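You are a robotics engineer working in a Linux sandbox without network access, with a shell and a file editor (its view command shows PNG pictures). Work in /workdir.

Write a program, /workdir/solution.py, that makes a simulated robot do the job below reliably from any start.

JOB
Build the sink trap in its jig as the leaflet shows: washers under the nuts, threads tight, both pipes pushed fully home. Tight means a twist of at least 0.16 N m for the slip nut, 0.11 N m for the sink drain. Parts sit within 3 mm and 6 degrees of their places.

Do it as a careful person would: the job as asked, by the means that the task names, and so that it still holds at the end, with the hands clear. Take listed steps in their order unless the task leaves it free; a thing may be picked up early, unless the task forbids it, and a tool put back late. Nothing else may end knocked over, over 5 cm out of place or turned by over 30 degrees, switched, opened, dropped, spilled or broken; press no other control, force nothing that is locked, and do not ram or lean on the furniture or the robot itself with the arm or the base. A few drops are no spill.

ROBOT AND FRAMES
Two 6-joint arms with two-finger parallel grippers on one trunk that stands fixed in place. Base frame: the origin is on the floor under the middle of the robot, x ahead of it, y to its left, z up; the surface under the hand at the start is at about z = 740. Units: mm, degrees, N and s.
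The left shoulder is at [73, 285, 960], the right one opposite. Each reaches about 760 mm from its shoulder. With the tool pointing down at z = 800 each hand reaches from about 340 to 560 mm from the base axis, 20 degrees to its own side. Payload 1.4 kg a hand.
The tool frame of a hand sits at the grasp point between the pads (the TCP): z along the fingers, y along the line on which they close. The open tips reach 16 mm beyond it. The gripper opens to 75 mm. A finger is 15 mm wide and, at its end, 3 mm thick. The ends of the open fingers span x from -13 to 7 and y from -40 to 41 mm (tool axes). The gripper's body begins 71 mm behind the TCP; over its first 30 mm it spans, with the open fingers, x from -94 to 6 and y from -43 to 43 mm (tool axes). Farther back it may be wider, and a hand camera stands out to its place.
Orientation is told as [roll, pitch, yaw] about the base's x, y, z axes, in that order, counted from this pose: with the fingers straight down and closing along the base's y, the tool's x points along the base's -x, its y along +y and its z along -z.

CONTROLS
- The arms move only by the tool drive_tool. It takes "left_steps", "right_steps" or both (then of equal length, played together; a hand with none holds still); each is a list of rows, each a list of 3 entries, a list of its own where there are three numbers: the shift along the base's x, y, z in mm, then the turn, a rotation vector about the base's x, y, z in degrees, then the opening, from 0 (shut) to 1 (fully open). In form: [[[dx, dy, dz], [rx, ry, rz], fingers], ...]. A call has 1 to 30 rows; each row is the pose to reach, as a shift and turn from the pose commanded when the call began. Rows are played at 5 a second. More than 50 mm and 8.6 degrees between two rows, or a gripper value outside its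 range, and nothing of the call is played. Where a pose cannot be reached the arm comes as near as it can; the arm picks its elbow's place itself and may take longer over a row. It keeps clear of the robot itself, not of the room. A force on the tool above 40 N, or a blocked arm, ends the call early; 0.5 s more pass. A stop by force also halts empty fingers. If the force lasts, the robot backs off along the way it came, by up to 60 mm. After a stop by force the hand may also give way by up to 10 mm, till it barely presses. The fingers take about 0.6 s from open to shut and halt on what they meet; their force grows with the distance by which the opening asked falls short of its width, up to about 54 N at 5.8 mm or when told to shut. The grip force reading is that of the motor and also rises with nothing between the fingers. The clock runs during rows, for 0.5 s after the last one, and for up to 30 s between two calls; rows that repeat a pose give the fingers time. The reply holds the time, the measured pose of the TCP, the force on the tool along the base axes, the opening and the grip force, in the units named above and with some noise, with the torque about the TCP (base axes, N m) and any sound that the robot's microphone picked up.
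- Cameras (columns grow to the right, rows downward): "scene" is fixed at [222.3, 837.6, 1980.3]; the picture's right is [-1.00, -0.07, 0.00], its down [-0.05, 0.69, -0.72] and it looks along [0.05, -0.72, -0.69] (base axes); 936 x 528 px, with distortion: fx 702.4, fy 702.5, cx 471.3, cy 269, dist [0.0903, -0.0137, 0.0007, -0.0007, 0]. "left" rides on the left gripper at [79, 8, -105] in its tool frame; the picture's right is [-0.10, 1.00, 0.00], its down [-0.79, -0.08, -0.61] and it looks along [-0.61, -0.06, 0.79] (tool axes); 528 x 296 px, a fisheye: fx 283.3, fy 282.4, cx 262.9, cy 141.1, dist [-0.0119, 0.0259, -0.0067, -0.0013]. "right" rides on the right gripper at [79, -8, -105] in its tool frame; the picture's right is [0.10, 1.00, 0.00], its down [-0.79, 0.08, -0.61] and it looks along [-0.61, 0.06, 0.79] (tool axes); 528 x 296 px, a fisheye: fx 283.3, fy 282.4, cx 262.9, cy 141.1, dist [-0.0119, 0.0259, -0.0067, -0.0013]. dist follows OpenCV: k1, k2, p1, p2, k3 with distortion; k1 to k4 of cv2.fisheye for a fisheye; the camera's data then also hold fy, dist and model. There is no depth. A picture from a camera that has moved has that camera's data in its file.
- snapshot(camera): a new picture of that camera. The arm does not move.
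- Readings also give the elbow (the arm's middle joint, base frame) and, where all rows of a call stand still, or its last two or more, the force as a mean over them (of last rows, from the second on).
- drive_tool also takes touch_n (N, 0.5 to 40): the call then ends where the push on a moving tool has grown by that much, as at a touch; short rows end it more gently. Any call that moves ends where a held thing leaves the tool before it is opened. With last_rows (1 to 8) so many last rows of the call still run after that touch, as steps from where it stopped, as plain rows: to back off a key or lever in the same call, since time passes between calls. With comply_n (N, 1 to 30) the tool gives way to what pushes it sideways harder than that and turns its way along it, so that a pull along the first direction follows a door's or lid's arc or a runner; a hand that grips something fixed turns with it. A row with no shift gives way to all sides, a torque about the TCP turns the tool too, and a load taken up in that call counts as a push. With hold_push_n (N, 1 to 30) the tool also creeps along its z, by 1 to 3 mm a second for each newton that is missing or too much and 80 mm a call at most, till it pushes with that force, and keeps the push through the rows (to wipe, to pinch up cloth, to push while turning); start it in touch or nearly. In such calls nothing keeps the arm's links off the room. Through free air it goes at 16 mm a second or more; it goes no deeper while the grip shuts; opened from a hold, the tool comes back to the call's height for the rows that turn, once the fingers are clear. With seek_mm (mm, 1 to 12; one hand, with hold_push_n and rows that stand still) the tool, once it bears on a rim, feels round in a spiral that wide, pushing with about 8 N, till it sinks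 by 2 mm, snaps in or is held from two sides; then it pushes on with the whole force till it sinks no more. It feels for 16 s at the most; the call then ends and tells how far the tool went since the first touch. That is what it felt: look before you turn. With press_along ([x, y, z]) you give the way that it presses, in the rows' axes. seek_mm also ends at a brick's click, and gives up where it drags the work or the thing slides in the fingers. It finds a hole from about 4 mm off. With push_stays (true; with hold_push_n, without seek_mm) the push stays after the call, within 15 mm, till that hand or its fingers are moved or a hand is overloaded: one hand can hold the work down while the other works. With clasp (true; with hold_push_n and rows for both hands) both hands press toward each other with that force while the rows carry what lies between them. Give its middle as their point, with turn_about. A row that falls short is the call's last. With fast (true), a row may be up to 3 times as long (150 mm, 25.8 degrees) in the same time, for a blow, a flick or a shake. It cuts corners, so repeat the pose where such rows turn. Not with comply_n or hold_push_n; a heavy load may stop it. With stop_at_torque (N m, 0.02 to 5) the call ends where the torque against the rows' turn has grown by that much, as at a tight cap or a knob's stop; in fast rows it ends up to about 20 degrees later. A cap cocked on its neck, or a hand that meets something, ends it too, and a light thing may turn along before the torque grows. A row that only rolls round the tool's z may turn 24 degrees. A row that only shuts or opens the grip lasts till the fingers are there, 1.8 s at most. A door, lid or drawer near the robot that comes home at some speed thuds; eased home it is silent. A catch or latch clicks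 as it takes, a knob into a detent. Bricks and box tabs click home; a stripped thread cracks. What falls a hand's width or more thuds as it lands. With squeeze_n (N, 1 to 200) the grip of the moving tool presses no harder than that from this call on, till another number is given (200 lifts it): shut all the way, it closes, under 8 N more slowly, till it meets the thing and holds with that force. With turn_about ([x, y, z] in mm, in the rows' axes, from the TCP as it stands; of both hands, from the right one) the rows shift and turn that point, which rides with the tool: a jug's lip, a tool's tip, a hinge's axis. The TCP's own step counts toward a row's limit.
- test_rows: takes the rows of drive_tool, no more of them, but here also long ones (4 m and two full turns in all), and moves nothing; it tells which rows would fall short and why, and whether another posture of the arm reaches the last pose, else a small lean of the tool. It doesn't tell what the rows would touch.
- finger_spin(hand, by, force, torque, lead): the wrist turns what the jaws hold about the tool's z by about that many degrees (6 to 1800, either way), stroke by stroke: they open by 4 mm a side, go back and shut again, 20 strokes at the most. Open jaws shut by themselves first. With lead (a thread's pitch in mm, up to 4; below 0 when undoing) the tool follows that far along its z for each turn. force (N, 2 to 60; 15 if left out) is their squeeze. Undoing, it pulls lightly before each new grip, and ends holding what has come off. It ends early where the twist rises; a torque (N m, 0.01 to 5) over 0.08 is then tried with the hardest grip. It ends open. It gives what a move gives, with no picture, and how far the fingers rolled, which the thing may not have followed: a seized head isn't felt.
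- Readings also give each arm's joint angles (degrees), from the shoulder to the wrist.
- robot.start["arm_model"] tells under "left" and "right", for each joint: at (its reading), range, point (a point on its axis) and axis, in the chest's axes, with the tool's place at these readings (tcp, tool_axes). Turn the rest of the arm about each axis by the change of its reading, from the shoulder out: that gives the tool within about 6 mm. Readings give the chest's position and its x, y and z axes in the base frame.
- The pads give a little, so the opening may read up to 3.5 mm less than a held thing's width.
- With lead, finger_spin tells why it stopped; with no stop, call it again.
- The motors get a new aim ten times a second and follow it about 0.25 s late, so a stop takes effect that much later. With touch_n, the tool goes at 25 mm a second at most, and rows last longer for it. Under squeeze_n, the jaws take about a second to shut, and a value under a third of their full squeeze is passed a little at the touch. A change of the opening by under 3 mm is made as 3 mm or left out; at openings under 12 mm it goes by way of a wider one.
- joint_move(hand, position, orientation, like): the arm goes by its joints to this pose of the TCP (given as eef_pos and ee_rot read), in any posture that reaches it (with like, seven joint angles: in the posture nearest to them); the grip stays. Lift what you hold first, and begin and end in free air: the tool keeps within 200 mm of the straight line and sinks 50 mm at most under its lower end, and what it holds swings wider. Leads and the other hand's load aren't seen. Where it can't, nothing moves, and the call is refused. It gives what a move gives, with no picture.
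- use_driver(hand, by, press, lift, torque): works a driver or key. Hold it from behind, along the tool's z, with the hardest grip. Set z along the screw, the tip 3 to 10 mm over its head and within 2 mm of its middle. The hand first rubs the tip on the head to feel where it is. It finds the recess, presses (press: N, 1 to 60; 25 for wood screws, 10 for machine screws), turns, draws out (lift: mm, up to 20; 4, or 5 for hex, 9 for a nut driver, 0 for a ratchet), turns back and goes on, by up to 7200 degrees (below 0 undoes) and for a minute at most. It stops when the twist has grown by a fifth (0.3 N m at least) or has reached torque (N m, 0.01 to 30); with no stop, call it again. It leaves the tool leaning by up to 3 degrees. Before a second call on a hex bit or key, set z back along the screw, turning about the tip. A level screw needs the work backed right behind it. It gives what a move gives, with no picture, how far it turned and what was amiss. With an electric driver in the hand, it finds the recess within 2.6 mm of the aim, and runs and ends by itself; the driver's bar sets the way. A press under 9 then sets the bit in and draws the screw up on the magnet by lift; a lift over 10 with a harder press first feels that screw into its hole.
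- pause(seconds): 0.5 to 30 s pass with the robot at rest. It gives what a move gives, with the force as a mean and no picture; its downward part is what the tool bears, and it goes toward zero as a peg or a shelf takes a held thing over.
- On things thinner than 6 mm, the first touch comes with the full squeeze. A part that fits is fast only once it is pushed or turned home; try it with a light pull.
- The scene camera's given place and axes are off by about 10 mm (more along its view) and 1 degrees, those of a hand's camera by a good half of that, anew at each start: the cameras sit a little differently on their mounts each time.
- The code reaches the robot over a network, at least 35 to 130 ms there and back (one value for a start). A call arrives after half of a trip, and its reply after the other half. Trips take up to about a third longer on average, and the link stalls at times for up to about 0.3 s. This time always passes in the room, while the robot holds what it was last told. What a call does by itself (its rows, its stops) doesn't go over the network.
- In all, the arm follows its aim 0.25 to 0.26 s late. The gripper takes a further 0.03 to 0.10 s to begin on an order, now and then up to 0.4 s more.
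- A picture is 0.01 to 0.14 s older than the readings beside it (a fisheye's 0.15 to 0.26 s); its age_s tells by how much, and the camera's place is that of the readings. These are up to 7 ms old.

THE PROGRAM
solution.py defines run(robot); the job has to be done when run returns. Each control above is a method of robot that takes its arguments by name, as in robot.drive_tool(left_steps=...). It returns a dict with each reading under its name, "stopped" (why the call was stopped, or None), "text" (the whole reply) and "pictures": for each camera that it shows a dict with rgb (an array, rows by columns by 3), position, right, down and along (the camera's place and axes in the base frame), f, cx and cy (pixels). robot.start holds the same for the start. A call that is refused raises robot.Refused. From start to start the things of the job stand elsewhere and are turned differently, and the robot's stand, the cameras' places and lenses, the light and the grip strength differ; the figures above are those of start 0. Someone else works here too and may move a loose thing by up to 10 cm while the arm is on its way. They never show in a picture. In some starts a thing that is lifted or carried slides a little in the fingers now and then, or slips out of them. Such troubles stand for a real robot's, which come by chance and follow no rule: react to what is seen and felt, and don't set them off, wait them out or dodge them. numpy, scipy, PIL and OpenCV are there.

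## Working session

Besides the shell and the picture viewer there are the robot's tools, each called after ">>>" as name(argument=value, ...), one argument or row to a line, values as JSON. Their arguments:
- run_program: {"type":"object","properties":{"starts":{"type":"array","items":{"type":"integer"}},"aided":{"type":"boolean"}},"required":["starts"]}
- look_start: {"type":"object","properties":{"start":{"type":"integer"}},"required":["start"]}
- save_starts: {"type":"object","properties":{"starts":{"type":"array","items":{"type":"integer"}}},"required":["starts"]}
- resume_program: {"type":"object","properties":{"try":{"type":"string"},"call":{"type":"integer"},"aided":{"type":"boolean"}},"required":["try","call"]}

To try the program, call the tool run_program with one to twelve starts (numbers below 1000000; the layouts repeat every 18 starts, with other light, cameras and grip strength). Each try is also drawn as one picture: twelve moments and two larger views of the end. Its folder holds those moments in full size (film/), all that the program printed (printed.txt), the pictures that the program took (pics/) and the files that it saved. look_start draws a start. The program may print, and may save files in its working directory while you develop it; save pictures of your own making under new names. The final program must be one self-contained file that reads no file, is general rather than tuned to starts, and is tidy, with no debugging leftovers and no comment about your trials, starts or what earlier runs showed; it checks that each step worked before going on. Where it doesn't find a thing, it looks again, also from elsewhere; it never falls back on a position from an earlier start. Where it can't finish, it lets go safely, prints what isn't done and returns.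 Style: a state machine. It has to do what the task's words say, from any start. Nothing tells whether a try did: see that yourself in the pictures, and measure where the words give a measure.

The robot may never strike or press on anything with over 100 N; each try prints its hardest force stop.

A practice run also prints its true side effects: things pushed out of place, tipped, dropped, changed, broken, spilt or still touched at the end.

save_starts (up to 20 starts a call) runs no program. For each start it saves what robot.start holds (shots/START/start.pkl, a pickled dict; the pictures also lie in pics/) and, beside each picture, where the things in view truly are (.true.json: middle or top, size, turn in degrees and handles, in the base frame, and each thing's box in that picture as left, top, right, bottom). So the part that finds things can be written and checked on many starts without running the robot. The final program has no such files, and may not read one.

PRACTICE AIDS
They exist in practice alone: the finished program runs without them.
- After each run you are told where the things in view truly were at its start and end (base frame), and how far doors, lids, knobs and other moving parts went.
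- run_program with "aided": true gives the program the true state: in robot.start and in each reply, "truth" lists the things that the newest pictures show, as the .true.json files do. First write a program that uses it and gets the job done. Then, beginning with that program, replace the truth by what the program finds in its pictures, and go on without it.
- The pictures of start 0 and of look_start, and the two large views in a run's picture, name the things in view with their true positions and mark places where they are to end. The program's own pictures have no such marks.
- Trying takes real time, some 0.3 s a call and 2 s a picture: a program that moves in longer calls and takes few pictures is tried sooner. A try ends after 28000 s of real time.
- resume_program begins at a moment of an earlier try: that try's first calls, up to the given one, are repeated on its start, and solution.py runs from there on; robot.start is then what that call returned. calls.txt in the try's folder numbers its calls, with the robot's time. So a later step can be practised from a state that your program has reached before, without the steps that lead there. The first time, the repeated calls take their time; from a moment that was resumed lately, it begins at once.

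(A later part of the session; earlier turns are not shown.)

```bash
cd /workdir; cat src/n_route.py; cat dev/brief.sh dev/sh.sh
```

```text
# ---------------------------------------------------------------- how a part gets from where it is to where it goes

BACK_OFF, LIFT = 45.0, 30.0


class Move(collections.namedtuple('Move', 'kind arm tool grip width opening from_above way', defaults=(None,) * 6)):
    def is_strained(self):
        """Whether it is a pick with the arm all but stretched out."""
        return self.kind == 'pick' and self.arm.links.joints(self.tool)[2] < 42

    def backed(self, tool, distance=BACK_OFF):
        """The pose of the empty hand on its way to or from the part."""
        return shift(np.multiply.outer(distance, UP)) @ tool if self.from_above else drawn_back(tool, distance)


def posture_cost(q, least=5.0):
    """How awkward joint angles are; infinite within `least` degrees of a limit."""
    margin = joint_margin(q)
    cost = (2 * np.maximum(15 - margin, 0) + 0.6 * np.maximum(80 - q[..., 2], 0) + 1.2 * np.maximum(62 - q[..., 2], 0)
            + 0.2 * np.abs(q[..., 4] - 90) + 0.04 * np.abs(q[..., 5]))
    return np.where(margin > least, cost, np.inf)


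def drawn_back(tool, distance=BACK_OFF):
    return tool @ shift(np.multiply.outer(distance, -UP))


class Route:
    """Plans the picks, hand-overs and rests on the table that bring one part home, or out of the way.

    slack is by how many mm and degrees it may fall short of the usual clearances.
    """
    PICK, PASS, PUT, DOUBT = 30.0, 110.0, 70.0, 12.0

    def __init__(self, bench, part, aside=False, ignoring=(), supposing=(), slack=0.0):
        self.bench, self.part, self.aside, self.slack = bench, part, aside, slack
        self.things = bench.things(part, *ignoring) + [TRUNK, *supposing]
        self.grips, self.widths, self.costs = part.grips, part.widths, part.grip_costs
        self.holder = bench.holder(part)
        if self.holder:
            self.grips = np.concatenate([self.grips, [inv(self.holder.hold)]])
            self.widths, self.costs = np.append(self.widths, self.holder.width), np.append(self.costs, 0.0)
        self.rests = self.resting_places() + [part.pose]
        self.goal = part.goal()
        self.homing = {arm: self.homing_costs(arm) for arm in bench.arms}

    def plan(self):
        start = (self.holder, len(self.grips) - 1) if self.holder else (None, -1)
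        return cheapest_route(start, self.moves, lambda state: state == 'home' or (self.aside and state[0] is None and state[1] >= 0), 900)

    def resting_places(self):
        part, places = self.part, []
        for spot in self.bench.free_spots(part, self.aside):
            for tilt in part.tilts[:1] if part.is_round else part.tilts:
                yaws = range(0, 360, 45) if tilt % 180 else [0]
                places += [shift(spot) @ rot_z(yaw) @ part.resting(tilt) for yaw in yaws]
        return places

    def is_held(self, arm, g):
        """Whether this is the grip that the arm has now, which is judged more mildly."""
        return self.holder is arm and g == len(self.grips) - 1

    # -- what is in reach

    def reach_costs(self, arm, pose, away, g=slice(None), turned=IDENTITY):
        """Costs, by grip and spin, of holding the part at a pose, moving it by `away` and drawing the hand back."""
        tools = pose @ self.part.spins @ self.grips[g][..., None, :, :]
        least = 2.0 if self.is_held(arm, g) else 5.0 - self.slack
        cost = posture_cost(arm.links.joints(tools), least)
        usable = np.isfinite(cost)
        further = [shift(away) @ tools[usable], drawn_back(tools[usable])]
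        if turned is not IDENTITY:
            further.append(pose @ turned @ inv(pose) @ tools[usable])
        cost[usable] = (cost[usable] + sum(posture_cost(arm.links.joints(T), least) for T in further)) / (1 + len(further))
        return tools, cost

    def homing_cost(self, arm, g=slice(None)):
        """As reach_costs, for the part's place; grips are dearer the less the camera sees of the joint."""
        part = self.part
        tools, cost = self.reach_costs(arm, self.goal, -part.run * self.goal[:3, :3] @ part.way, g, part.turned)
        seen = apply(inv(self.grips[g] @ arm.seat), [part.in_sight])[..., 0, :]
        off = np.degrees(np.arctan2(np.abs(seen[..., :2]), seen[..., 2:]))
        unseen = 3 * np.maximum(off - [30, 20], 0) + 25 * np.maximum(off - [45, 28.5], 0)
        aslant = np.degrees(np.arccos(np.clip(np.abs(self.grips[g][..., :3, 2] @ part.way), 0, 1)))
        return tools, cost + (unseen.sum(-1) + 0.4 * np.maximum(aslant - 25, 0) + self.costs[g])[..., None]

    def homing_costs(self, arm):
        costs = self.homing_cost(arm)[1].min(1)
        if self.holder is arm:
            costs[-1] = self.homing_cost(arm, len(costs) - 1)[1].min()
        return costs + (np.inf if self.aside else 0.0)

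    def estimate(self, arm):
        """For each grip, a guess of the cost still to come."""
        best = min(costs.min() for costs in self.homing.values())
        return np.full(len(self.grips), self.PUT) if self.aside else np.minimum(self.homing[arm], best + self.PASS + 25)

    # -- what has room

    def room_for(self, move, pose, away, least):
        """Test a grip on the part at a pose. Returns a cost and the move with the best way to come or go, or None."""
        arm, tool, width = move.arm, move.tool, move.width
        things = self.things + self.bench.parked_arm(arm.other)
        carried = arm.links.joints(shift(np.outer([0, 0.3, 0.6, 1], away)) @ tool)
        if gaps(arm_balls(arm, carried, hand_balls(arm.side, width + 3)), things).min() < least:
            return None
        resting, lifted = gaps(arm_balls(arm, carried[[0, -1]], load_balls(self.part, inv(tool) @ pose)), things)
        if lifted < (min(1.0, resting + 5) if move.kind == 'pick' else 1.0):
            return None
        things, options = things + [Thing('itself', self.part.shape, pose=pose)], []
        for from_above in (False, True)[:2 if move.kind == 'pick' else 1]:
            empty = arm.links.joints(move._replace(from_above=from_above).backed(tool, np.linspace(0, BACK_OFF, 7)))
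            for play in (22, 14, 8) if joint_margin(empty).min() > 1 else ():
                opening = min(width + play, FULL_OPENING)
                balls = arm_balls(arm, empty, hand_balls(arm.side, opening))
                gap = gaps(balls, things)
                bulk = gaps(balls[:, balls[0, :, 3] > 7], things).min() if gap.min() > least and gap[-1] > 8 else -np.inf
                if bulk > 4 - 2 * self.slack:
                    cost = 4 * max(5 - gap.min(), 0) + 3 * max(12 - bulk, 0) + 0.5 * (22 - play) + 15 * from_above
                    options.append((cost, move._replace(opening=opening, from_above=from_above)))
            if any(cost < 25 for cost, _ in options):
                break
        return min(options, key=lambda option: option[0], default=None)

    def test(self, kind, arm, g, pose):
        away = LIFT * UP if kind != 'place' else -self.part.run * pose[:3, :3] @ self.part.way
        tools, costs = self.homing_cost(arm, g) if kind == 'place' else self.reach_costs(arm, pose, away, g)
        least_cost, costs = costs.min(), costs + self.bench.distaste(arm, arm.links.joints(tools))
        results, least = [], -2.5 if self.is_held(arm, g) else 0.7 - self.slack
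        for s in np.argsort(costs)[:18:1 if self.part.is_round and kind == 'pick' else 3]:
            move = Move(kind, arm, tools[s], inv(pose) @ tools[s] if kind == 'pick' else self.grips[g], self.widths[g])
            room = self.room_for(move, pose, away, least) if np.isfinite(costs[s]) else None
            if room:
                results.append((costs[s] - least_cost + room[0] - self.DOUBT, room[1]))
                if room[0] < 15 or len(results) > 3:
                    break
        return min(results, key=lambda result: result[0], default=None)

    def test_pass(self, giver, g, h):
        """Find where the giver, with grip g, can hold out the part for the other hand to take with grip h."""
        taker, options = giver.other, []
        openings = [min(self.widths[k] + 20, FULL_OPENING) for k in (g, h)]
        for spin in self.part.spins[::3]:
            across = inv(self.grips[g]) @ spin @ self.grips[h]
            backs = np.linspace(0, BACK_OFF, 4)
            apart = min(ball_gap(moved_balls(drawn_back(across, backs), hand_balls(taker.side, openings[1])), hand_balls(giver.side, self.widths[g])),
                        ball_gap(moved_balls(drawn_back(IDENTITY, backs), hand_balls(giver.side, openings[0])),
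                                 moved_balls(across, hand_balls(taker.side, self.widths[h]))))
            if apart > 5:
                tools, costs = self.bench.meeting_places(giver)
                costs = costs + posture_cost(taker.links.joints(tools @ across), 8) + 3 * max(14 - apart, 0)
                options += [(costs[i], tools[i], across, spin) for i in np.argsort(costs)[:10] if np.isfinite(costs[i])]
        for cost, tool, across, spin in sorted(options, key=lambda option: option[0])[:14]:
            giving, taking = giver.links.joints(drawn_back(tool, backs)), taker.links.joints(drawn_back(tool @ across, backs))
            if min(joint_margin(giving).min(), joint_margin(taking).min()) < 5:
                continue
            load = load_balls(self.part, inv(self.grips[g]))
            first, second = arm_balls(giver, giving, hand_balls(giver.side, 75)), arm_balls(taker, taking, hand_balls(taker.side, 75))
            bulky = first[0, :, 3] > 20
            if (min(gaps(balls, self.things).min() for balls in (first, second, moved_balls(tool, load))) > 30
                    and min(ball_gap(first[:, bulky], second[0]), ball_gap(second[:, bulky], first[0])) > 20):
                return cost - 25 - self.DOUBT, Move('pass', taker, tool, spin @ self.grips[h], self.widths[h], openings[1])
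        return None

    def moves(self, state):
        arm, k = state
        if arm is None:
            for arm in self.bench.arms:
                costs, rest = self.reach_costs(arm, self.rests[k], LIFT * UP)[1].min(1) + self.costs, self.estimate(arm)
                for g in np.flatnonzero(np.isfinite(costs[:len(self.part.grips)])):
                    yield self.PICK + costs[g] + self.DOUBT, rest[g], (arm, g), functools.partial(self.test, 'pick', arm, g, self.rests[k])
            return
        if np.isfinite(self.homing[arm][k]):
            yield self.homing[arm][k] + self.DOUBT, 0.0, 'home', functools.partial(self.test, 'place', arm, k, self.goal)
        if self.part.passable and not self.aside:
            rest = self.estimate(arm.other)[:len(self.part.grips)]
            for h in np.argsort(rest + self.bench.chance.uniform(0, 30, len(rest)))[:150]:
                if np.isinf(self.homing[arm.other][h]) or self.can_place(arm.other, h):
                    yield self.PASS + 25 + self.costs[h] + self.DOUBT, rest[h], (arm.other, h), functools.partial(self.test_pass, arm, k, h)
        rest = 0.0 if self.aside else self.PICK + min(self.estimate(arm).min(), self.estimate(arm.other).min()) + 25
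        costs = self.reach_costs(arm, np.array(self.rests[:-1])[:, None], LIFT * UP, k)[1].min(1) if len(self.rests) > 1 else []
        for r in np.flatnonzero(np.isfinite(costs)):
            yield self.PUT + costs[r] + self.DOUBT, rest, (None, r), functools.partial(self.test, 'put', arm, k, self.rests[r])

    @functools.lru_cache(maxsize=None)
    def can_place(self, arm, g):
        return self.test('place', arm, g, self.goal) is not None


def find_route(bench, part, aside=False, ignoring=()):
    strained = None
    for slack in (0.0, 2.5, 4.5):
        route = Route(bench, part, aside, ignoring, slack=slack).plan()
        if route and not route[0].is_strained():
            return route
        strained = strained or route
    return strained


def drag_ways(bench, part, length=70.0):
    """The clear ways over the table that bring a part nearer to a free spot, with how much nearer."""
    ways, spots = apply(rot_z(np.arange(0.0, 360.0, 15.0)), [(length, 0, 0)])[:, 0], bench.free_spots(part, True)
    if not spots:
        return []
    gains = cdist([part.middle], spots).min() - cdist(part.middle + ways, spots).min(1)
    swept = shift(np.multiply.outer(np.linspace(0, 1, 8), ways) + 4 * UP) @ part.pose
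    room = gaps_to_each(load_balls(part, swept), bench.things(part))[1:]
    clear = np.all(room > np.minimum(room[:, :1] - 0.5, 8), (0, 1))
    return [(way, gain) for way, gain in zip(ways[clear], gains[clear]) if gain > 0.3 * length]


def find_drag(bench, part, count=60000):
    """A move that sets the shut fingertips into a flat ring which cannot well be picked up, and draws it away; or None."""
    height = 2 * part.shape.middle[2]
    if part.shape not in (NUT, FLANGE, WASHER, GASKET) or abs(part.pose[2, 2]) < 0.95 or part.middle[2] > TABLE_Z + height:
        return None
    ways, chance, options = drag_ways(bench, part), bench.chance, []
    for arm in bench.arms:
        things, balls = bench.obstacles(arm, part, as_parked=True), hand_balls(arm.side, 0.0)
        tilts, tips = chance.uniform(0, 62, count), chance.uniform([-6, -6, -8], [6, 6, -4.5], (count, 3))
        turns = outward(heading(part.middle - arm.links.base) + chance.uniform(-60, 60, count), tilts, chance.uniform(-120, 120, count))
        tools = shift(part.middle + height / 2 * UP + tips) @ turns @ shift(-np.array(FINGERTIP))
        Q = arm.links.joints(tools)
        costs = posture_cost(Q) + 0.5 * tilts + bench.distaste(arm, Q)
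        usable = np.flatnonzero(np.isfinite(costs))[:6000]
        tools, costs = tools[usable], costs[usable]
        free = gaps(moved_balls(shift(np.outer((0, 5, 10, 20), UP))[:, None] @ tools, balls), [Thing('itself', part.shape, pose=part.pose)]).min(0)
        room = gaps(moved_balls(tools, balls), things)
        costs += np.where((free > 1.5) & (room > 1.5), 5 * np.maximum(4 - free, 0) + 4 * np.maximum(8 - room, 0), np.inf)
        for k in np.argsort(costs)[:min(25, np.isfinite(costs).sum())]:
            for way, gain in ways:
                steps = np.vstack([np.outer((0, 0.3, 0.6, 1), way), np.outer((0.3, 0.6, 1), BACK_OFF * UP), [way + LIFT * UP]])
                Q = arm.links.joints(shift(steps) @ tools[k])
                if joint_margin(Q).min() > 3 and gaps(arm_balls(arm, Q, balls), things).min() > 1.0:
                    options.append((costs[k] - gain, Move('drag', arm, tools[k], inv(part.pose) @ tools[k], 0.0, 0.0, True, way)))
    return min(options, key=lambda option: option[0], default=(None, None))[1]


def will_be_barred(bench, part):
    """Whether the trap, as it will stand when the part's turn comes, would keep both hands from it."""
    earlier = bench.parts[:bench.parts.index(part)]
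    trap = [Thing(other.name, other.shape, pose=shift(beside) @ other.goal()) for other in earlier
            for beside in np.outer((-8, 8), bench.jig.pose[:3, 0] + bench.jig.pose[:3, 1])]
    return bool(earlier) and not Route(bench, part, True, earlier, trap).plan()
#!/bin/bash
# usage: brief.sh run start [from-call] [to-call]
grep "TROUBLE\|EXAMINED\|STOPPED\|SOUND\|CRASH\|PLAN.*None\|HALT${X:+\|$X}" /workdir/runs/$1_start$2/log.txt | awk -v a=${3:-0} -v b=${4:-99999} '$1>=a && $1<=b' | sed 's/; the commanded pose.*//; s/drive_tool stopped in //; s/bend \[\([^]]*\)\]//; s/EXAMINED/EX/; s/TROUBLE/!!/; s/slip //g; s/  */ /g' | cut -c1-${W:-110}
#!/bin/bash
# usage: sh.sh run start from to [exclude]
awk -v a=$3 -v b=$4 '$1>=a && $1<=b' /workdir/runs/$1_start$2/log.txt | grep -v "STATE plan\|STATE choose\|STATE handle\|reached${5:+\|$5}" | sed 's/depth //; s/; the commanded pose.*//; s/slip //g; s/ cpu=.*//; s/  */ /g' | cut -c1-${W:-150}
```

```bash
cd /workdir/dev; W=130 bash brief.sh 066 46 690 1700 | head -70
```

```text
715 STOPPED row 29 (right hand): the arm was blocked
715 !! the hand was stopped while fitting the tailpiece
748 STOPPED row 29 (right hand): the arm was blocked
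748 !! the hand was stopped while fitting the tailpiece
808 SOUND heard snap
821 EX tailpiece 0.8 0.3 1.0 tailpiece 512 -180 894 y33 t4
937 SOUND heard snap
955 EX wall arm -0.1 0.2 1.3 arm 509 -335 879 y-91 t0
1032 EX wall flange 0.8 1.6 0.0 flange 506 -389 901 y-176 t87
1099 EX gasket 0.8 1.0 0.9 gasket 506 -191 938 y-45 t3
1119 !! the right arm cannot reach that far
1123 STOPPED row 8 (right hand): the force on the tool passed its limit at 40 N (the readings are from after the stop)
1123 !! the right arm was stopped on its way
1141 !! the right arm cannot reach that far
1143 STOPPED row 9 (right hand): the arm was blocked
1143 PLAN sink drain None
1143 !! the sink drain is not where it should be
1236 !! the right arm cannot reach that far
1241 !! the sink drain is not where it should be
1322 !! the right arm cannot reach that far
1323 STOPPED row 2 (right hand): the arm was blocked
1324 STOPPED row 9 (right hand): the arm was blocked (hand on something outside)
1502 EX sink drain -0.1 0.1 0.2 drain 506 -193 949 y-64 t4
1547 EX strainer -0.6 4.2 9.0 strainer 504 -195 973 y161 t4
1558 !! the strainer did not sit right
1593 EX strainer -1.0 4.1 9.3 strainer 505 -196 973 y-167 t4
1609 !! the strainer did not sit right
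1660 EX strainer 1.6 1.9 1.6 strainer 505 -195 972 y130 t4
1666 EX trap bend -0.4 1.1 4.2 bend 510 -225 817 y-90 t4
1672 EX wall arm -0.3 0.2 0.5 arm 507 -338 872 y-91 t4
```

```bash
cd /workdir/dev; W=200 bash sh.sh 066 46 1099 1145 | head -50; grep -i "drain" ../runs/066_start46/log.txt | head -5 | cut -c1-250
```

```text
1099 #gauge r jig 0.91/54 bend 0.73/30 washer 0.00/10 washer 0.00/4 nut 0.56/122 nut 0.56/48 tailpiece 0.81/84 arm 0.91/95 flange 0.58/59 gasket 0.81/93 drift [-0.1 0. -0. -0.3 -0.1 -0.2] gasket [-0.3
1099 #watched 2 [ 0.9 -0.6 -0.8 0.1 -0.9 0. ]
1099 EXAMINED gasket 0.8 1.0 0.9 bend [-2.7 1. 0.8 1.9 2.7 0.1] gasket 506 -191 938 y-45 t3
1099 PLAN sink drain pick r z38 t52 j3=33 o17 | place r z38 t53 j3=108 o17
1103 spotted sink drain 0.81 [-0.9 -0.2 -4. -0.2 0.7 0. ]
1105 #gauge r drain 0.79/227 drift [-0. 0. 0. 0.2 0.1 -0. ] drain [ 1.4 1.4 -0. 0.4 -0.5 -0. ]
1109 #gauge r drain 0.82/252 drift [-0. -0. -0.1 -0.4 0.1 0.1] drain [-0.7 -0.3 0.1 -0.9 2.3 5.1]
1118 #gauge r drain 0.64/247 drift [ 0.1 -0.1 -0.1 -0. -0.1 0.1] drain [ 6.7 0.5 -0.2 -0.7 1.3 0.1]
1119 TROUBLE the right arm cannot reach that far
1119 STATE recover sink drain t=1940
1121 PLAN sink drain pick r z38 t55 j3=35 o17 | place r z38 t61 j3=117 o17
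1123 STOPPED drive_tool stopped in row 8 (right hand): the force on the tool passed its limit at 40 N (the readings are from after the stop)
1123 TROUBLE the right arm was stopped on its way
1123 STATE recover sink drain t=1948
1125 PLAN sink drain pick r z38 t55 j3=35 o17 | place r z38 t61 j3=117 o17
1130 spotted sink drain 0.49 [-0.2 2.4 -4.3 -0.3 3. -0.1]
1135 #gauge r drain 0.73/240 drift [-0. 0. -0. -0.1 -0. 0.1] drain [-3. -0.3 0.1 -0.5 -0.2 0.4]
1141 #gauge r drain 0.82/151 drift [ 0. -0.2 -0. 0.2 0.1 0.1] drain [11.3 3.9 -0.4 -0.4 0.9 4.6]
1141 TROUBLE the right arm cannot reach that far
1141 STATE recover sink drain t=1970
1143 STOPPED drive_tool stopped in row 9 (right hand): the arm was blocked
1143 PLAN sink drain None
1143 STATE make_room sink drain t=1974
1143 TROUBLE the sink drain is not where it should be
1143 STATE recover sink drain t=1974
1145 STATE search sink drain t=1978
126 STOCK board:555,-471,747/0 bend:405,-78,760/87 washe:514,-399,766/0 washe:519,-468,766/0 nut:596,322,750/0 nut:529,143,750/0 tailp:696,-507,755/90 arm:506,-677,755/90 flang:428,222,748/0 gaske:525,-538,766/0 drain:695,-13,759/0 strai:431,-463,756
1099 STATE plan sink drain t=1907 cpu=178
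1099 PLAN sink drain pick r z38 t52 j3=33 o17 | place r z38 t53 j3=108 o17
1099 STATE handle sink drain t=1907 cpu=179
1103   spotted sink drain 0.81 [-0.9 -0.2 -4.  -0.2  0.7  0. ]
```

```bash
cd /workdir; cat src/f_arm.py
```

```text
# ---------------------------------------------------------------- moving an arm

HOME = np.array([0.0, -12.0, 97.0, 70.0, 90.0, 0.0])
JOINT_SETS = np.array([[(k >> j) & 1 for j in range(6)] for k in range(64)], float)


class Trouble(Exception):
    """A step did not work out; the message says how."""


class Arm:
    """One arm. Its joints stick within a dead band round their command, so it is commanded joint by joint."""
    JERK = np.array([0.12, 0.18, 0.28, 0.18, 0.1, 0.1])
    PULL = np.array([0.35, 0.4, 0.3, 0.3, 0.28, 0.32])
    SHAKE = np.array([[0, 1, -1, 0, 1, 0], [1, 0, 0, 1, 0, 1], [0, -1, 1, 0, -1, 0], [-1, 0, 0, -1, 0, -1]])

    def __init__(self, robot, name, arms):
        self.robot, self.name, self.arms = robot, name, arms
        self.side = 1 if name == 'right' else -1
        self.links = Kinematics(self.side)
        self.errors, self.drift = np.zeros(len(ARM_ERROR_SPREAD)), np.zeros(6)
        self.seat = nominal_seat(self.side)
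        self.fingers, self.squeeze = 1.0, 200.0
        self.held, self.hold, self.width = None, IDENTITY, 0.0
        self.bias, self.more_band, self.more_tap = np.array([0, 0.07, -0.2, 0, 0, 0]), np.zeros(6), np.zeros((2, 6))
        self.heard = ''
        self.read(robot.start)
        self.lose_step()

    @property
    def other(self):
        return next(arm for arm in self.arms if arm is not self)

    def read(self, reply):
        told = shift(reply[self.name + '_eef_pos'])
        told[:3, :3] = Rotation.from_euler('xyz', reply[self.name + '_ee_rot'], degrees=True).as_matrix()
        q, noise = np.delete(np.array(reply[self.name + '_joint angles'], float), 2), np.repeat([0.05, 0.03], 3)
        miss, J = difference(self.links.tool(q), told @ TOOL_DOWN) / noise, self.links.jacobian(q, told[:3, 3]) / noise[:, None]
        self.q = q + np.linalg.solve(J.T @ J + np.eye(6) / 0.03 ** 2, J.T @ miss)
        self.opening = float(reply[self.name + '_gripper_width'])
        self.force, self.torque = (np.array(reply[self.name + key], float) for key in ('_contact_force', '_torque'))

    def call(self, control, **arguments):
        try:
            reply = getattr(self.robot, control)(**arguments)
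        except self.robot.Refused as refusal:
            raise Trouble('the robot refused a move (%s)' % refusal)
        for arm in self.arms:
            arm.read(reply)
            if reply['stopped']:
                arm.lose_step()
        self.heard += str(reply.get('heard') or '')
        return reply

    def lose_step(self):
        """After a stop the robot takes the measured pose for the command, which is then known only roughly."""
        self.command, self.in_step, self.way = self.q, False, np.zeros(6)

    # -- where the hand is

    def true_joints(self, q, lead=0.0):
        return q + self.drift + arm_bends(self.errors, self.links.gravity(q), lead)

    def joints(self):
        """How the joints truly stand now."""
        return self.true_joints(self.q, self.command - self.q)

    def tool(self):
        return self.links.tool(self.joints())

    def readings_for(self, q):
        """The readings at which the joints truly stand at q."""
        return 2 * q - self.true_joints(q, self.balance(q))

    def look(self):
        picture = HandPicture(self.robot.snapshot(camera=self.name)['pictures'][self.name], self)
        picture.place()
        return picture

    # -- commands

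    def band(self, q):
        """How far the command runs ahead of joints that move."""
        return np.array([0.18, 0.13 * max(self.links.gravity(q)[1], 4.0), 0.9, 0.72, 0.68, 0.55]) + self.more_band

    def balance(self, q):
        """The lead of the command that just bears the arm and what it holds."""
        if self.held is None:
            return self.bias
        return self.bias + self.load_for(apply(self.links.tool(q) @ self.hold, self.held.shape.middle), self.held.weight * UP, q=q)

    def load_for(self, point, force, torque=(0, 0, 0), q=None):
        """The further lead with which the tool exerts a force (N) at a point, and a torque (N m)."""
        J = self.links.jacobian(self.q if q is None else q, point)
        return (np.degrees(np.asarray(force) @ J[:3]) / 1000 + np.asarray(torque) @ J[3:]) / STIFFNESS

    def learn_lag(self, slid):
        """Learn from joints that have just slid through free air."""
        surprise = slid * (self.command - self.q - self.balance(self.q) - self.way * self.band(self.q))
        note('lag', self, slid)
        if self.in_step:
            self.bias = self.bias + 0.15 * np.clip(surprise, -0.8, 0.8)
            self.more_band = np.clip(self.more_band + 0.1 * self.way * np.clip(surprise, -0.8, 0.8), -0.4, 0.8)
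        self.in_step &= norm(surprise) < 2.2

    def row_count(self, a, b):
        """How many rows it takes at least to go from one set of joint angles to another."""
        probe = self.links.tool(np.linspace(a, b, 9))
        steps = as_nudge(inv(probe[:-1]) @ probe[1:])
        return 8 * max(np.linalg.norm(steps[:, :3], axis=1).max() / 42, np.linalg.norm(steps[:, 3:], axis=1).max() / 7.8,
                       np.abs(b - a).max() / 80)

    def rows_to(self, commands):
        rows = [self.command]
        for command in np.clip(commands, JOINT_LOW, JOINT_HIGH):
            rows += list(np.linspace(rows[-1], command, int(self.row_count(rows[-1], command)) + 2)[1:])
        return rows[1:]

    def eased(self, a, b):
        """The way from a to b, begun and ended gently, so that the arm does not swing."""
        count = self.row_count(a, b)
        speeds = np.sin(np.linspace(0, np.pi, int(1.15 * count + 2.2 * np.sqrt(count)) + 4)[1:-1]) ** 1.5
        speeds = np.minimum(speeds, 0.8 if count > 8 else 1.0)
        return list(a + np.outer(np.cumsum(speeds) / speeds.sum(), b - a))

    def play(self, commands, rest=1, **options):
        """Run through joint commands. Returns why the robot stopped early, or None."""
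        rows = self.rows_to(list(commands) + [commands[-1]] * rest)
        while rows:
            batch, rows = rows[:30], rows[30:]
            origin = self.links.tool(self.command)
            steps = [difference(origin, T) for T in self.links.tool(np.array(batch))]
            steps = [[step[:3].tolist(), step[3:].tolist(), self.fingers] for step in steps]
            reply = self.call('drive_tool', squeeze_n=self.squeeze, **{self.name + '_steps': steps}, **options)
            self.command = batch[-1]
            stopped = reply['stopped'] or next((key for key in reply if 'out of reach' in key), None)
            if stopped:
                self.lose_step()
                return stopped
        return None

    def jump(self, q):
        """Go by the robot's own joint move, after which the command is known exactly."""
        T = self.links.tool(q)
        angles = Rotation.from_matrix((T @ TOOL_DOWN)[:3, :3]).as_euler('xyz', degrees=True)
        reply = self.call('joint_move', hand=self.name, position=T[:3, 3].tolist(), orientation=angles.tolist(),
                          like=np.insert(q, 2, 0.0).tolist())
        if not reply['stopped']:
            self.command, self.in_step, self.way = np.array(q, float), True, np.zeros(6)

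    def follow(self, path, rest=1, load=None, **options):
        """Take the joints along a path, leading each one by its lag, and by load(q) if that is given."""
        commands, here, command, way = [], self.q, self.command, self.way
        for q in path:
            moving = np.abs(q - here) > 0.15
            way, here = np.where(moving, np.sign(q - here), way), np.where(moving, q, here)
            lead = self.balance(q) + way * self.band(q)
            command = np.where(moving, q + lead, command) if load is None else here + lead + load(q)
            commands.append(command)
        self.way = way
        return self.play(commands, rest, **options)

    def joints_for(self, poses, point):
        """True joint angles for poses of the tool that are near the present one."""
        offset = self.joints() - self.readings_for(self.joints())
        path = [self.links.nearest(T, point, JOINT_LOW + offset + 0.5, JOINT_HIGH + offset - 0.5) for T in poses]
        if any(q is None for q in path):
            raise Trouble('the %s arm cannot reach that far' % self.name)

    def glide(self, goal, pace=10.0, point=(0, 0, 0), force=None, **options):
        """Take a point of the tool in a straight line to where it is at the pose `goal`, by `pace` mm a row at most."""
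        def load(q):
            return self.load_for(apply(self.links.tool(q), point), force, q=q)

        start, goal = self.tool() @ shift(point), goal @ shift(point)
        way = difference(start, goal)
        count = int(1.5 * max(norm(way[:3]), 2 * norm(way[3:])) / pace) + 2
        poses = np.array([displaced(start, way * share) for share in (1 - np.cos(np.linspace(0, np.pi, count + 1)[1:])) / 2])
        path = self.joints_for(poses @ inv(shift(point)), point) - self.joints() + self.readings_for(self.joints())
        return self.follow(path, load=None if force is None else load, **options)

    def least_pull(self, way):
        """The short pull, in these directions, that only just stirs the joints."""
        return way * (1.4 * self.band(self.q) + self.PULL + self.more_tap[(way > 0).astype(int), range(6)])

    def shake(self, goals, point, forces):
        """Draw the tool toward poses while tapping all joints to and fro, so that none sticks and the hand yields like a spring.

        There is one round of taps for each pose, with a force that the tool is to exert at a point.
        """
        path = self.joints_for(goals, apply(inv(self.tool()), point))
        path += np.linspace(self.joints() - path[0], 0, len(path) + 1)[1:]
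        levels = [self.readings_for(q) + self.balance(q) + self.load_for(point, force) for q, force in zip(path, forces)]
        self.way = np.zeros(6)
        return self.play([level + self.least_pull(way) for level in levels for way in self.SHAKE] + levels[-1:], rest=0)

    def tap(self, change, load=0.0, free=True):
        """Move joints a little by a short pull, after which none is left on the verge of slipping."""
        before, way, size = self.joints(), np.sign(change), np.abs(change)
        side, level = (way > 0).astype(int), self.readings_for(before) + self.balance(self.q) + load
        stopped = self.play([level + self.least_pull(way) + change + 0.4 * way * (1 - np.exp(-size / 0.7)), level + change], rest=0)
        moved = way * (self.joints() - before)
        lesson = np.where(moved < 0.06, 0.1 + 0.4 * np.minimum(size, 0.6), 0.35 * np.clip(size - moved, -0.8, 0.5))
        self.more_tap[side, range(6)] = np.clip(self.more_tap[side, range(6)] + free * np.abs(way) * lesson, -1.2, 1.5)
        self.way = np.zeros(6)
        note('tap', self, change, self.joints() - before)
        return stopped

    def best_change(self, miss, point, weights):
        """The joint changes expected to leave the least weighted miss, given that a joint that moves also jerks."""
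        A, b = weights @ self.links.jacobian(self.joints(), point), weights @ miss
        B, noise = A * JOINT_SETS[:, None], np.sum(A * A, 0)
        changes = np.linalg.solve(B.swapaxes(1, 2) @ B + np.diag(0.02 + 0.02 * noise), (b @ B)[..., None])[..., 0] * JOINT_SETS
        left = np.sum((changes @ A.T - b) ** 2, 1) + (0.6 * self.JERK ** 2 * JOINT_SETS + 0.05 * changes ** 2) @ noise
        return changes[np.argmin(left)]

    def settle(self, goal, aim, tries=8):
        """Bring the tool to a pose as closely as the aim asks. Returns the weighted miss that is left."""
        for attempt in range(tries + 1):
            miss, point = aim.miss(self.tool(), goal)
            left = norm(aim.weights @ miss)
            if left < 1.0 or attempt == tries:
                break
            change = self.best_change(miss, point, aim.weights)
            if not change.any():
                break
            far = attempt < 3 and left > 3 and np.abs(self.links.joints(goal) - self.joints()).max() > 4.5
            if self.glide(goal, pace=4, point=aim.point) if far else self.tap(change):
                raise Trouble('the %s hand ran into something' % self.name)
        return left

    def pressing(self, point, force):
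        """The command with which the tool, where it stands, exerts a force at a point."""
        load = self.load_for(point, force)
        return self.q + self.balance(self.q) + load + 0.7 * np.clip(load / 0.5, -1, 1) * self.band(self.q)

    def can_keep(self, command):
        """Whether the robot lets the arm stay this far behind its command."""
        lead = difference(self.links.tool(self.q), self.links.tool(command))
        return norm(lead[:3]) < 135 and norm(lead[3:]) < 27

    def relax(self, rows=2):
        """Stop pressing."""
        self.way = np.zeros(6)
        return self.play(np.linspace(self.command, self.readings_for(self.joints()) + self.balance(self.q), rows + 1)[1:], rest=0)

    def grip(self, opening=0.0, squeeze=200.0):
        self.fingers, self.squeeze = float(np.clip(opening / FULL_OPENING, 0, 1)), squeeze
        return self.play([self.command], rest=2)


class Aim:
    """How exactly a point of the tool is to be placed: across and along an axis, in tilt and in spin about the axis."""

    def __init__(self, point=(0, 0, 0), axis=UP, across=1.0, along=1.0, tilt=1.5, spin=3.0):
        self.point = np.array(point, float)
        on = np.outer(unit(axis), unit(axis))
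        self.weights = np.zeros((6, 6))
        self.weights[:3, :3] = on / along + (np.eye(3) - on) / across
        self.weights[3:, 3:] = on / spin + (np.eye(3) - on) / tilt

    def miss(self, tool, goal):
        here = tool @ shift(self.point)
        return difference(here, goal @ shift(self.point)), here[:3, 3]


class HandPicture(Picture):
    """A hand camera's picture, with the state of the arm that took it."""

    def __init__(self, data, arm):
        super().__init__(data)
        self.arm, self.q, self.lead, self.opening = arm, arm.q, arm.command - arm.q, arm.opening
        self.whole, self.hues, self.kind, self.other_q = self.free, None, None, arm.other.q

    def place(self):
        """Work out the camera's pose, and which pixels the gripper covers, from the present calibration."""
        self.tool = self.arm.links.tool(self.arm.true_joints(self.q, self.lead))
        self.pose = self.tool @ self.arm.seat
        covered = np.zeros(self.whole.shape, np.uint8)
        for block in hand_blocks(self.arm.side, self.opening):
            for corners in block[ConvexHull(block, qhull_options='QJ').simplices]:
                self.paint(covered, apply(inv(self.arm.seat), corners), 1)
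        self.free = self.whole & (cv2.dilate(covered, np.ones((5, 5), np.uint8)) == 0)
```

```bash
cd /workdir/dev; cat ../src/e_kin.py | sed -n 1,95p; awk '$1>=1099 && $1<=1145' ../runs/066_start46/log.txt | grep -v "STATE" | cut -c1-260 | head -20; ls ../runs/066_start46/g | awk -F. '$1>=1099 && $1<=1145'; cat gz.py
```

```text
# ---------------------------------------------------------------- arm kinematics

TOOL_DOWN = np.diag([-1.0, 1.0, -1.0, 1.0])
JOINT_LOW = np.array([-148.0, -88.0, 22.0, -88.0, 3.0, -118.0])
JOINT_HIGH = np.array([173.0, 118.0, 175.0, 88.0, 177.0, 118.0])
WRIST_TO_TCP = np.array([44.0, 0.0, 166.3])
UPPER_ARM, FOREARM, WRIST_LINK = 264.0, np.array([-60.0, 0.0, 245.0]), 74.0
STIFFNESS = np.radians([80.0, 80.0, 80.0, 10.0, 10.0, 10.0])  # N m per degree


class Kinematics:
    """One arm's links. side is +1 for the right arm and -1 for its mirror image, the left one."""

    def __init__(self, side):
        self.side = side
        self.base = np.array([60.0, -300.0 * side, 960.0])

    def frames(self, q):
        s, q = self.side, np.moveaxis(np.asarray(q, float), -1, 0)
        F = [shift(self.base) @ rot_z(s * q[0])]
        for link in (shift(20, 0, 0) @ rot_y(q[1]), shift(0, 0, UPPER_ARM) @ rot_y(q[2]), shift(FOREARM) @ rot_y(q[3]),
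                     shift(0, 0, WRIST_LINK) @ rot_x(s * (q[4] - 90)), rot_z(s * q[5]), shift(WRIST_TO_TCP)):
            F.append(F[-1] @ link)
        return F

    def tool(self, q):
        return self.frames(q)[-1]

    def axes(self, F):
        signs = (self.side, 1, 1, 1, self.side, self.side)
        return [sign * f[..., :3, column] for f, sign, column in zip(F, signs, (2, 1, 1, 1, 0, 2))]

    def jacobian(self, q, point):
        """Shift of a point that rides with the tool (mm) and turn of the tool (degrees) for each degree of each joint."""
        F = self.frames(q)
        axes = np.array(self.axes(F))
        return np.hstack([np.radians(np.cross(axes, point - np.array([f[:3, 3] for f in F[:6]]))), axes]).T

    def gravity(self, q):
        """Rough torque of the arm's weight on each joint, N m."""
        F = self.frames(q)
        masses = ((1, 1.3, (0, 0, 132, 1)), (2, 1.0, (-50, 0, 130, 1)), (3, 0.45, (0, 0, 55, 1)), (5, 1.0, (10, 0, 60, 1)))
        middles = [(k, mass, F[k] @ middle) for k, mass, middle in masses]
        torques = []
        for j, axis in enumerate(self.axes(F)):
            moment = sum(mass * (middle - F[j][..., 3]) for k, mass, middle in middles if k >= j)
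            torques.append(9.81e-3 * (axis[..., 1] * moment[..., 0] - axis[..., 0] * moment[..., 1]))
        return np.stack(torques, -1)

    def joints(self, T):
        """Joint angles for tool poses; a pose too far away gives a stretched elbow, beyond its range."""
        s = self.side
        wrist = T[..., :3, 3] - T[..., :3, :3] @ WRIST_TO_TCP - self.base
        azimuth = np.degrees(np.arctan2(wrist[..., 1], wrist[..., 0]))
        M = rot_z(-azimuth) @ T
        sway = np.degrees(np.arcsin(np.clip(-M[..., 1, 2], -1, 1)))
        pitch = (np.degrees(np.arctan2(M[..., 0, 2], M[..., 2, 2])) + 60) % 360 - 60
        roll = np.degrees(np.arctan2(M[..., 1, 0], M[..., 1, 1]))
        r = np.hypot(wrist[..., 0], wrist[..., 1]) - 20 - WRIST_LINK * np.sin(np.radians(pitch))
        z = wrist[..., 2] - WRIST_LINK * np.cos(np.radians(pitch))
        a, b = UPPER_ARM, norm(FOREARM)
        cosine = (r * r + z * z - a * a - b * b) / (2 * a * b)
        bend = np.arccos(np.clip(cosine, -1, 1))
        shoulder = np.degrees(np.arctan2(r, z) - np.arctan2(b * np.sin(bend), a + b * np.cos(bend)))
        elbow = np.degrees(bend + np.arctan2(-FOREARM[0], FOREARM[2])) - 100 * np.maximum(cosine - 1, 0)
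        return np.stack([s * azimuth, shoulder, elbow, pitch - shoulder - elbow, 90 + s * sway, s * roll], -1)

    def nearest(self, T, point, low, high):
        """Joint angles within limits for a pose. If need be the tool turns about a point; None if that does not do."""
        q, weights = self.joints(T), np.repeat([1.0, 0.4], 3)
        if np.all((low <= q) & (q <= high)):
            return q
        for _ in range(5):
            q = np.clip(q, low, high)
            here = self.tool(q) @ shift(point)
            miss = weights * difference(here, T @ shift(point))
            q = q + np.linalg.lstsq(weights[:, None] * self.jacobian(q, here[:3, 3]) * ((low < q) & (q < high)), miss, rcond=1e-3)[0]
        return np.clip(q, low, high) if norm(miss) < 7 else None


def joint_margin(q):
    return np.minimum(q - JOINT_LOW, JOINT_HIGH - q).min(-1)


# How an arm truly stands differs from its readings by joint offsets, by the give of its gears under the
# motors' torque, and by their play.
ARM_ERROR_SPREAD = np.array([2.5] * 6 + [0.02, 0.03, 0.04, 0.3, 0.3, 0.2] + [0.08, 0.02, 0.02, 0.05, 0.06, 0.06])


def arm_bends(errors, gravity, lead):
    give, play = errors[6:12] + [0.06, 0.06, 0.06, 0.5, 0.5, 0.5], errors[12:] + [0.08, 0, 0, 0, 0.02, 0.02]
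    torque = gravity - [0, 9, 5, 0, 0, 0] - STIFFNESS * lead
    return errors[:6] + give * torque - play * np.clip(np.divide(lead, [0.25, 1.2, 0.8, 0.7, 0.7, 0.5]), -1, 1)
1099 #gauge r jig 0.91/54 bend 0.73/30 washer 0.00/10 washer 0.00/4 nut 0.56/122 nut 0.56/48 tailpiece 0.81/84 arm 0.91/95 flange 0.58/59 gasket 0.81/93 drift [-0.1  0.  -0.  -0.3 -0.1 -0.2] gasket [-0.3 -1.1  1.4 -0.   2.  -0. ] tailpiece [-0.   0.   0.   0. 
1099 #watched 2 [ 0.9 -0.6 -0.8  0.1 -0.9  0. ]
1099 EXAMINED gasket 0.8 1.0 0.9 bend [-2.7  1.   0.8  1.9  2.7  0.1] gasket 506 -191 938 y-45 t3
1099 PLAN sink drain pick r z38 t52 j3=33 o17 | place r z38 t53 j3=108 o17
1103   spotted sink drain 0.81 [-0.9 -0.2 -4.  -0.2  0.7  0. ]
1105 #gauge r drain 0.79/227 drift [-0.   0.   0.   0.2  0.1 -0. ] drain [ 1.4  1.4 -0.   0.4 -0.5 -0. ]
1109 #gauge r drain 0.82/252 drift [-0.  -0.  -0.1 -0.4  0.1  0.1] drain [-0.7 -0.3  0.1 -0.9  2.3  5.1]
1118 #gauge r drain 0.64/247 drift [ 0.1 -0.1 -0.1 -0.  -0.1  0.1] drain [ 6.7  0.5 -0.2 -0.7  1.3  0.1]
1119 TROUBLE the right arm cannot reach that far
1121 PLAN sink drain pick r z38 t55 j3=35 o17 | place r z38 t61 j3=117 o17
1123 STOPPED drive_tool stopped in row 8 (right hand): the force on the tool passed its limit at 40 N (the readings are from after the stop); the commanded pose is now the measured one
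1123 TROUBLE the right arm was stopped on its way
1125 PLAN sink drain pick r z38 t55 j3=35 o17 | place r z38 t61 j3=117 o17
1130   spotted sink drain 0.49 [-0.2  2.4 -4.3 -0.3  3.  -0.1]
1135 #gauge r drain 0.73/240 drift [-0.   0.  -0.  -0.1 -0.   0.1] drain [-3.  -0.3  0.1 -0.5 -0.2  0.4]
1141 #gauge r drain 0.82/151 drift [ 0.  -0.2 -0.   0.2  0.1  0.1] drain [11.3  3.9 -0.4 -0.4  0.9  4.6]
1141 TROUBLE the right arm cannot reach that far
1143 STOPPED drive_tool stopped in row 9 (right hand): the arm was blocked; the commanded pose is now the measured one
1143 PLAN sink drain None
1143 TROUBLE the sink drain is not where it should be
1099.jpg
1099.pkl
1103.jpg
1103.pkl
1105.jpg
1105.pkl
1109.jpg
1109.pkl
1118.jpg
1118.pkl
1130.jpg
1130.pkl
1135.jpg
1135.pkl
1141.jpg
1141.pkl
"""zoom on the joint: gz.py RUN n...; overlays the saved poses"""
from ck import *
d=glob.glob(f'/workdir/runs/{sys.argv[1]}*')[0]; ims=[]
SHP={'jig':JIG,'trap bend':BEND,'slip washer':WASHER,'slip nut':NUT,'tailpiece':TAILPIECE,'wall arm':WALL_ARM,'wall flange':FLANGE,'gasket':GASKET,'sink drain':DRAIN,'strainer':STRAINER}
W,H,K=[int(v) for v in os.environ.get('Z','150,110,3').split(',')]
for n in sys.argv[2:]:
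    pic,poses=pickle.load(open(f'{d}/g/{n}.pkl','rb')); placed=[(SHP[k],T) for k,T in poses if k in SHP]
    items=[(Outline(pic,*one,[o for o in placed if o is not one],spacing=5),one[1]) for one in placed] if not os.environ.get('RAW') else []
    uv=pic.project(apply(placed[-1][1],[0,0,float(os.environ.get('AT',0))]))
    im=draw(pic,items,K,box=(uv,W,H))[...,::-1].copy(); cv2.putText(im,n,(5,22),0,.7,(0,255,255),2); ims.append(im)
cv2.imwrite('/workdir/dev/v.png',grid(ims,min(len(ims),2 if len(ims) in (2,4) else 3)))
```

```bash
cd /workdir/dev; python -c "
import cv2,numpy as np
ims=[cv2.imread(f'/workdir/runs/066_start46/g/{n}.jpg') for n in (1105,1109,1118,1141)]
ims=[cv2.resize(i,(528,296)) for i in ims]
cv2.imwrite('v.png',np.vstack([np.hstack(ims[:2]),np.hstack(ims[2:])]))"; sed -n '1100,1145p' ../runs/066_start46/calls.txt | cut -c1-60 | head -3; cat ck.py | head -90
```

```text
1100 1910.4 s drive_tool
1101 1915.2 s drive_tool
1102 1920.0 s drive_tool
from core import *
import io,sys,core,traceback
SH={k:v for k,v in globals().items() if isinstance(v,Shape)}
class P(pickle.Pickler):
    def persistent_id(s,o):
        if o is s.robot: return 'robot'
        if isinstance(o,Shape): return next((k for k,v in SH.items() if v is o),None)
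class Gone: pass
class U(pickle.Unpickler):
    def find_class(s,m,n):
        try: return super().find_class(m,n)
        except AttributeError: return Gone
    def persistent_load(s,k): return s.robot if k=='robot' else SH[k]
def save(o,robot,name):
    with open(name,'wb') as f: p=P(f); p.robot=robot; p.dump(o)
def restore(name,robot=None):
    with open(name,'rb') as f: u=U(f); u.robot=robot; return u.load()
class Proxy:
    def __init__(s,robot,n=0): s.r,s.n,s.start,s.Refused,s.last,s.truth=robot,n,robot.start,robot.Refused,robot.start,None
    def __getattr__(s,k):
        def f(**a):
            s.n+=1; r=getattr(s.r,k)(**a)
            if k!='snapshot': s.last=r
            if r.get('truth'): s.truth=r['truth']
            if r.get('stopped'): log('STOPPED',k,r['stopped'])
            for key in r:
                if 'out of reach' in key: log('REACH',key,r[key])
                if 'sound' in key.lower() or 'heard' in key.lower(): log('SOUND',key,r[key])
            return r
        return f
R=[None]
def log(*a):
    with open('log.txt','a') as f: print('%d'%(R[0].n if R[0] else 0),*[round(float(x),2) if isinstance(x,(float,np.floating)) else x for x in a],file=f)
def desc(m):
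    if m.kind=='pass': return 'pass>%s z%d'%(m.arm.name[0],apply(m.grip,PAD)[2])
    return '%s %s z%d t%d j3=%d o%d'%(m.kind,m.arm.name[0],apply(m.grip,PAD)[2],angle_between(m.tool[:3,2],-UP),m.arm.links.joints(m.tool)[2],m.opening-m.width)+' above'*bool(m.from_above)
def n_gauge(g,pic,outs,poses,x):
    log('#gauge',g.arm.name[0],' '.join('%s %.2f/%d'%(t.name.split()[-1],s,o.count) for (t,s),o in zip(g.support.items(),outs)),'drift',x[:6].round(1),*[w for t,v in zip(g.doubts,x[6:].reshape(-1,6)) for w in (t.name.split()[-1],v.round(1))])
    os.makedirs('g',exist_ok=True); c=copy.copy(pic); c.arm=None
    with open('g/%d.pkl'%(R[0].n if R[0] else 0),'wb') as f: pickle.dump((c,[(t.name,T) for t,T in zip(g.support,poses)]),f)
    cv2.imwrite('g/%d.jpg'%(R[0].n if R[0] else 0),draw(pic,list(zip(outs,poses)),3,box=((263,120),300,230))[...,::-1])
def n_spotted(p,s,T,pic):
    log('  spotted',p.name,s,difference(p.pose@shift(p.shape.middle),T@shift(p.shape.middle)).round(1))
    os.makedirs('g',exist_ok=True); c=copy.copy(pic); c.arm=None; U=inv(pic.pose)@T
    with open('g/%d.pkl'%R[0].n,'wb') as f: pickle.dump((c,[('before',inv(pic.pose)@p.pose),(p.name,U)]),f)
    cv2.imwrite('g/%d.jpg'%R[0].n,draw(pic,[(Outline(pic,p.shape,U),U)],3,box=((263,120),300,230))[...,::-1])
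NOTES.update(gauge=n_gauge,reached=lambda a,left,d:log('  reached',left,d.round(1)),closed=lambda a,w:log('  closed',a.opening,w,R[0].last[a.name+'_grip_force']),
    spotted=n_spotted,plan=lambda p,ms:log('PLAN',p.name,' | '.join(map(desc,ms)) if ms else None),log=log)
def checkpoint(job,state):
    keep=job.bench.pictures; job.bench.pictures=keep if state=='take_stock' else []
    save((job,state),R[0],'ck_%d_%s.pkl'%(R[0].n,state)); job.bench.pictures=keep
def begin(robot,ck=None):
    """ck: (try, call)"""
    if ck is None or 'time' not in robot.start or robot.start['time']==0:
        R[0]=Proxy(robot); job=Job(R[0]); return job,job.survey
    R[0]=Proxy(robot,ck[1]); f=sorted(glob.glob('/workdir/runs/%s*/ck_%d_*.pkl'%ck),key=os.path.getmtime)[-1 if len(ck)<3 else ck[2]]
    job,state=restore(f,R[0]); refresh(job,robot); return job,getattr(job,state,None)
def machine(job,state,until=lambda job,state:False):
    while state:
        checkpoint(job,state.__name__); log('STATE',state.__name__,job.part.name if job.part else '','t=%.0f cpu=%.0f'%(R[0].last.get('time',0),time.process_time()))
        if until(job,state.__name__): return state
        try: state=state()
        except Trouble as e: log('TROUBLE',e); return None
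        except Exception: log('CRASH',traceback.format_exc(-3)); return None

def refresh(job,robot):
    """bring a checkpoint up to the present code"""
    b=job.bench; new=Job(Proxy(robot)); nb=new.bench
    for o,n in [(job,new),(b,nb)]+list(zip(b.arms,nb.arms)):
        for k,v in n.__dict__.items(): o.__dict__.setdefault(k,v)
    for o in b.parts:
        if 'pose' in o.__dict__: o.local=o.__dict__.pop('pose'); o.was=o.fitted; o.fitted=False
    for o in b.parts:
        if o.__dict__.pop('was',False): o.mark(True,o.local)
    m=dict(zip([nb.jig]+nb.parts,[b.jig]+b.parts))
    for o,n in zip(b.parts,nb.parts):
        for k,v in n.__dict__.items():
            if k not in ('pose','local','fitted') and not (k in KEEP and k in o.__dict__): o.__dict__[k]=m.get(v,v) if isinstance(v,Thing) else v
KEEP=('base','done','fast','last_seen','play')
def n_lag(a,slid):
    with open('lag.txt','a') as f: print(a.side,a.held.weight if a.held else -1,*a.q.round(2),*(a.way*slid),*(a.command-a.q).round(2),file=f)
NOTES.update(lag=n_lag)
def n_mate(m,what):
    a=m.arm; log('  ',what,'depth %.1f side %.1f tilt %.1f'%m.offset(),'F',a.force.round(0),'roll %.1f'%m.bench.parts[0].deviation()[4])
NOTES.update(mate=n_mate,path=lambda a,p,room,slope:slope<.15 and log('  path',a.name,len(p),room,slope))
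def fit_state(part):
    return as_nudge(inv(likeness(part,part.goal(),part.pose))@part.pose).round(1)

def wrench(a,point,way=0.):
    """force and torque that the tool exerts, from the leads"""
```

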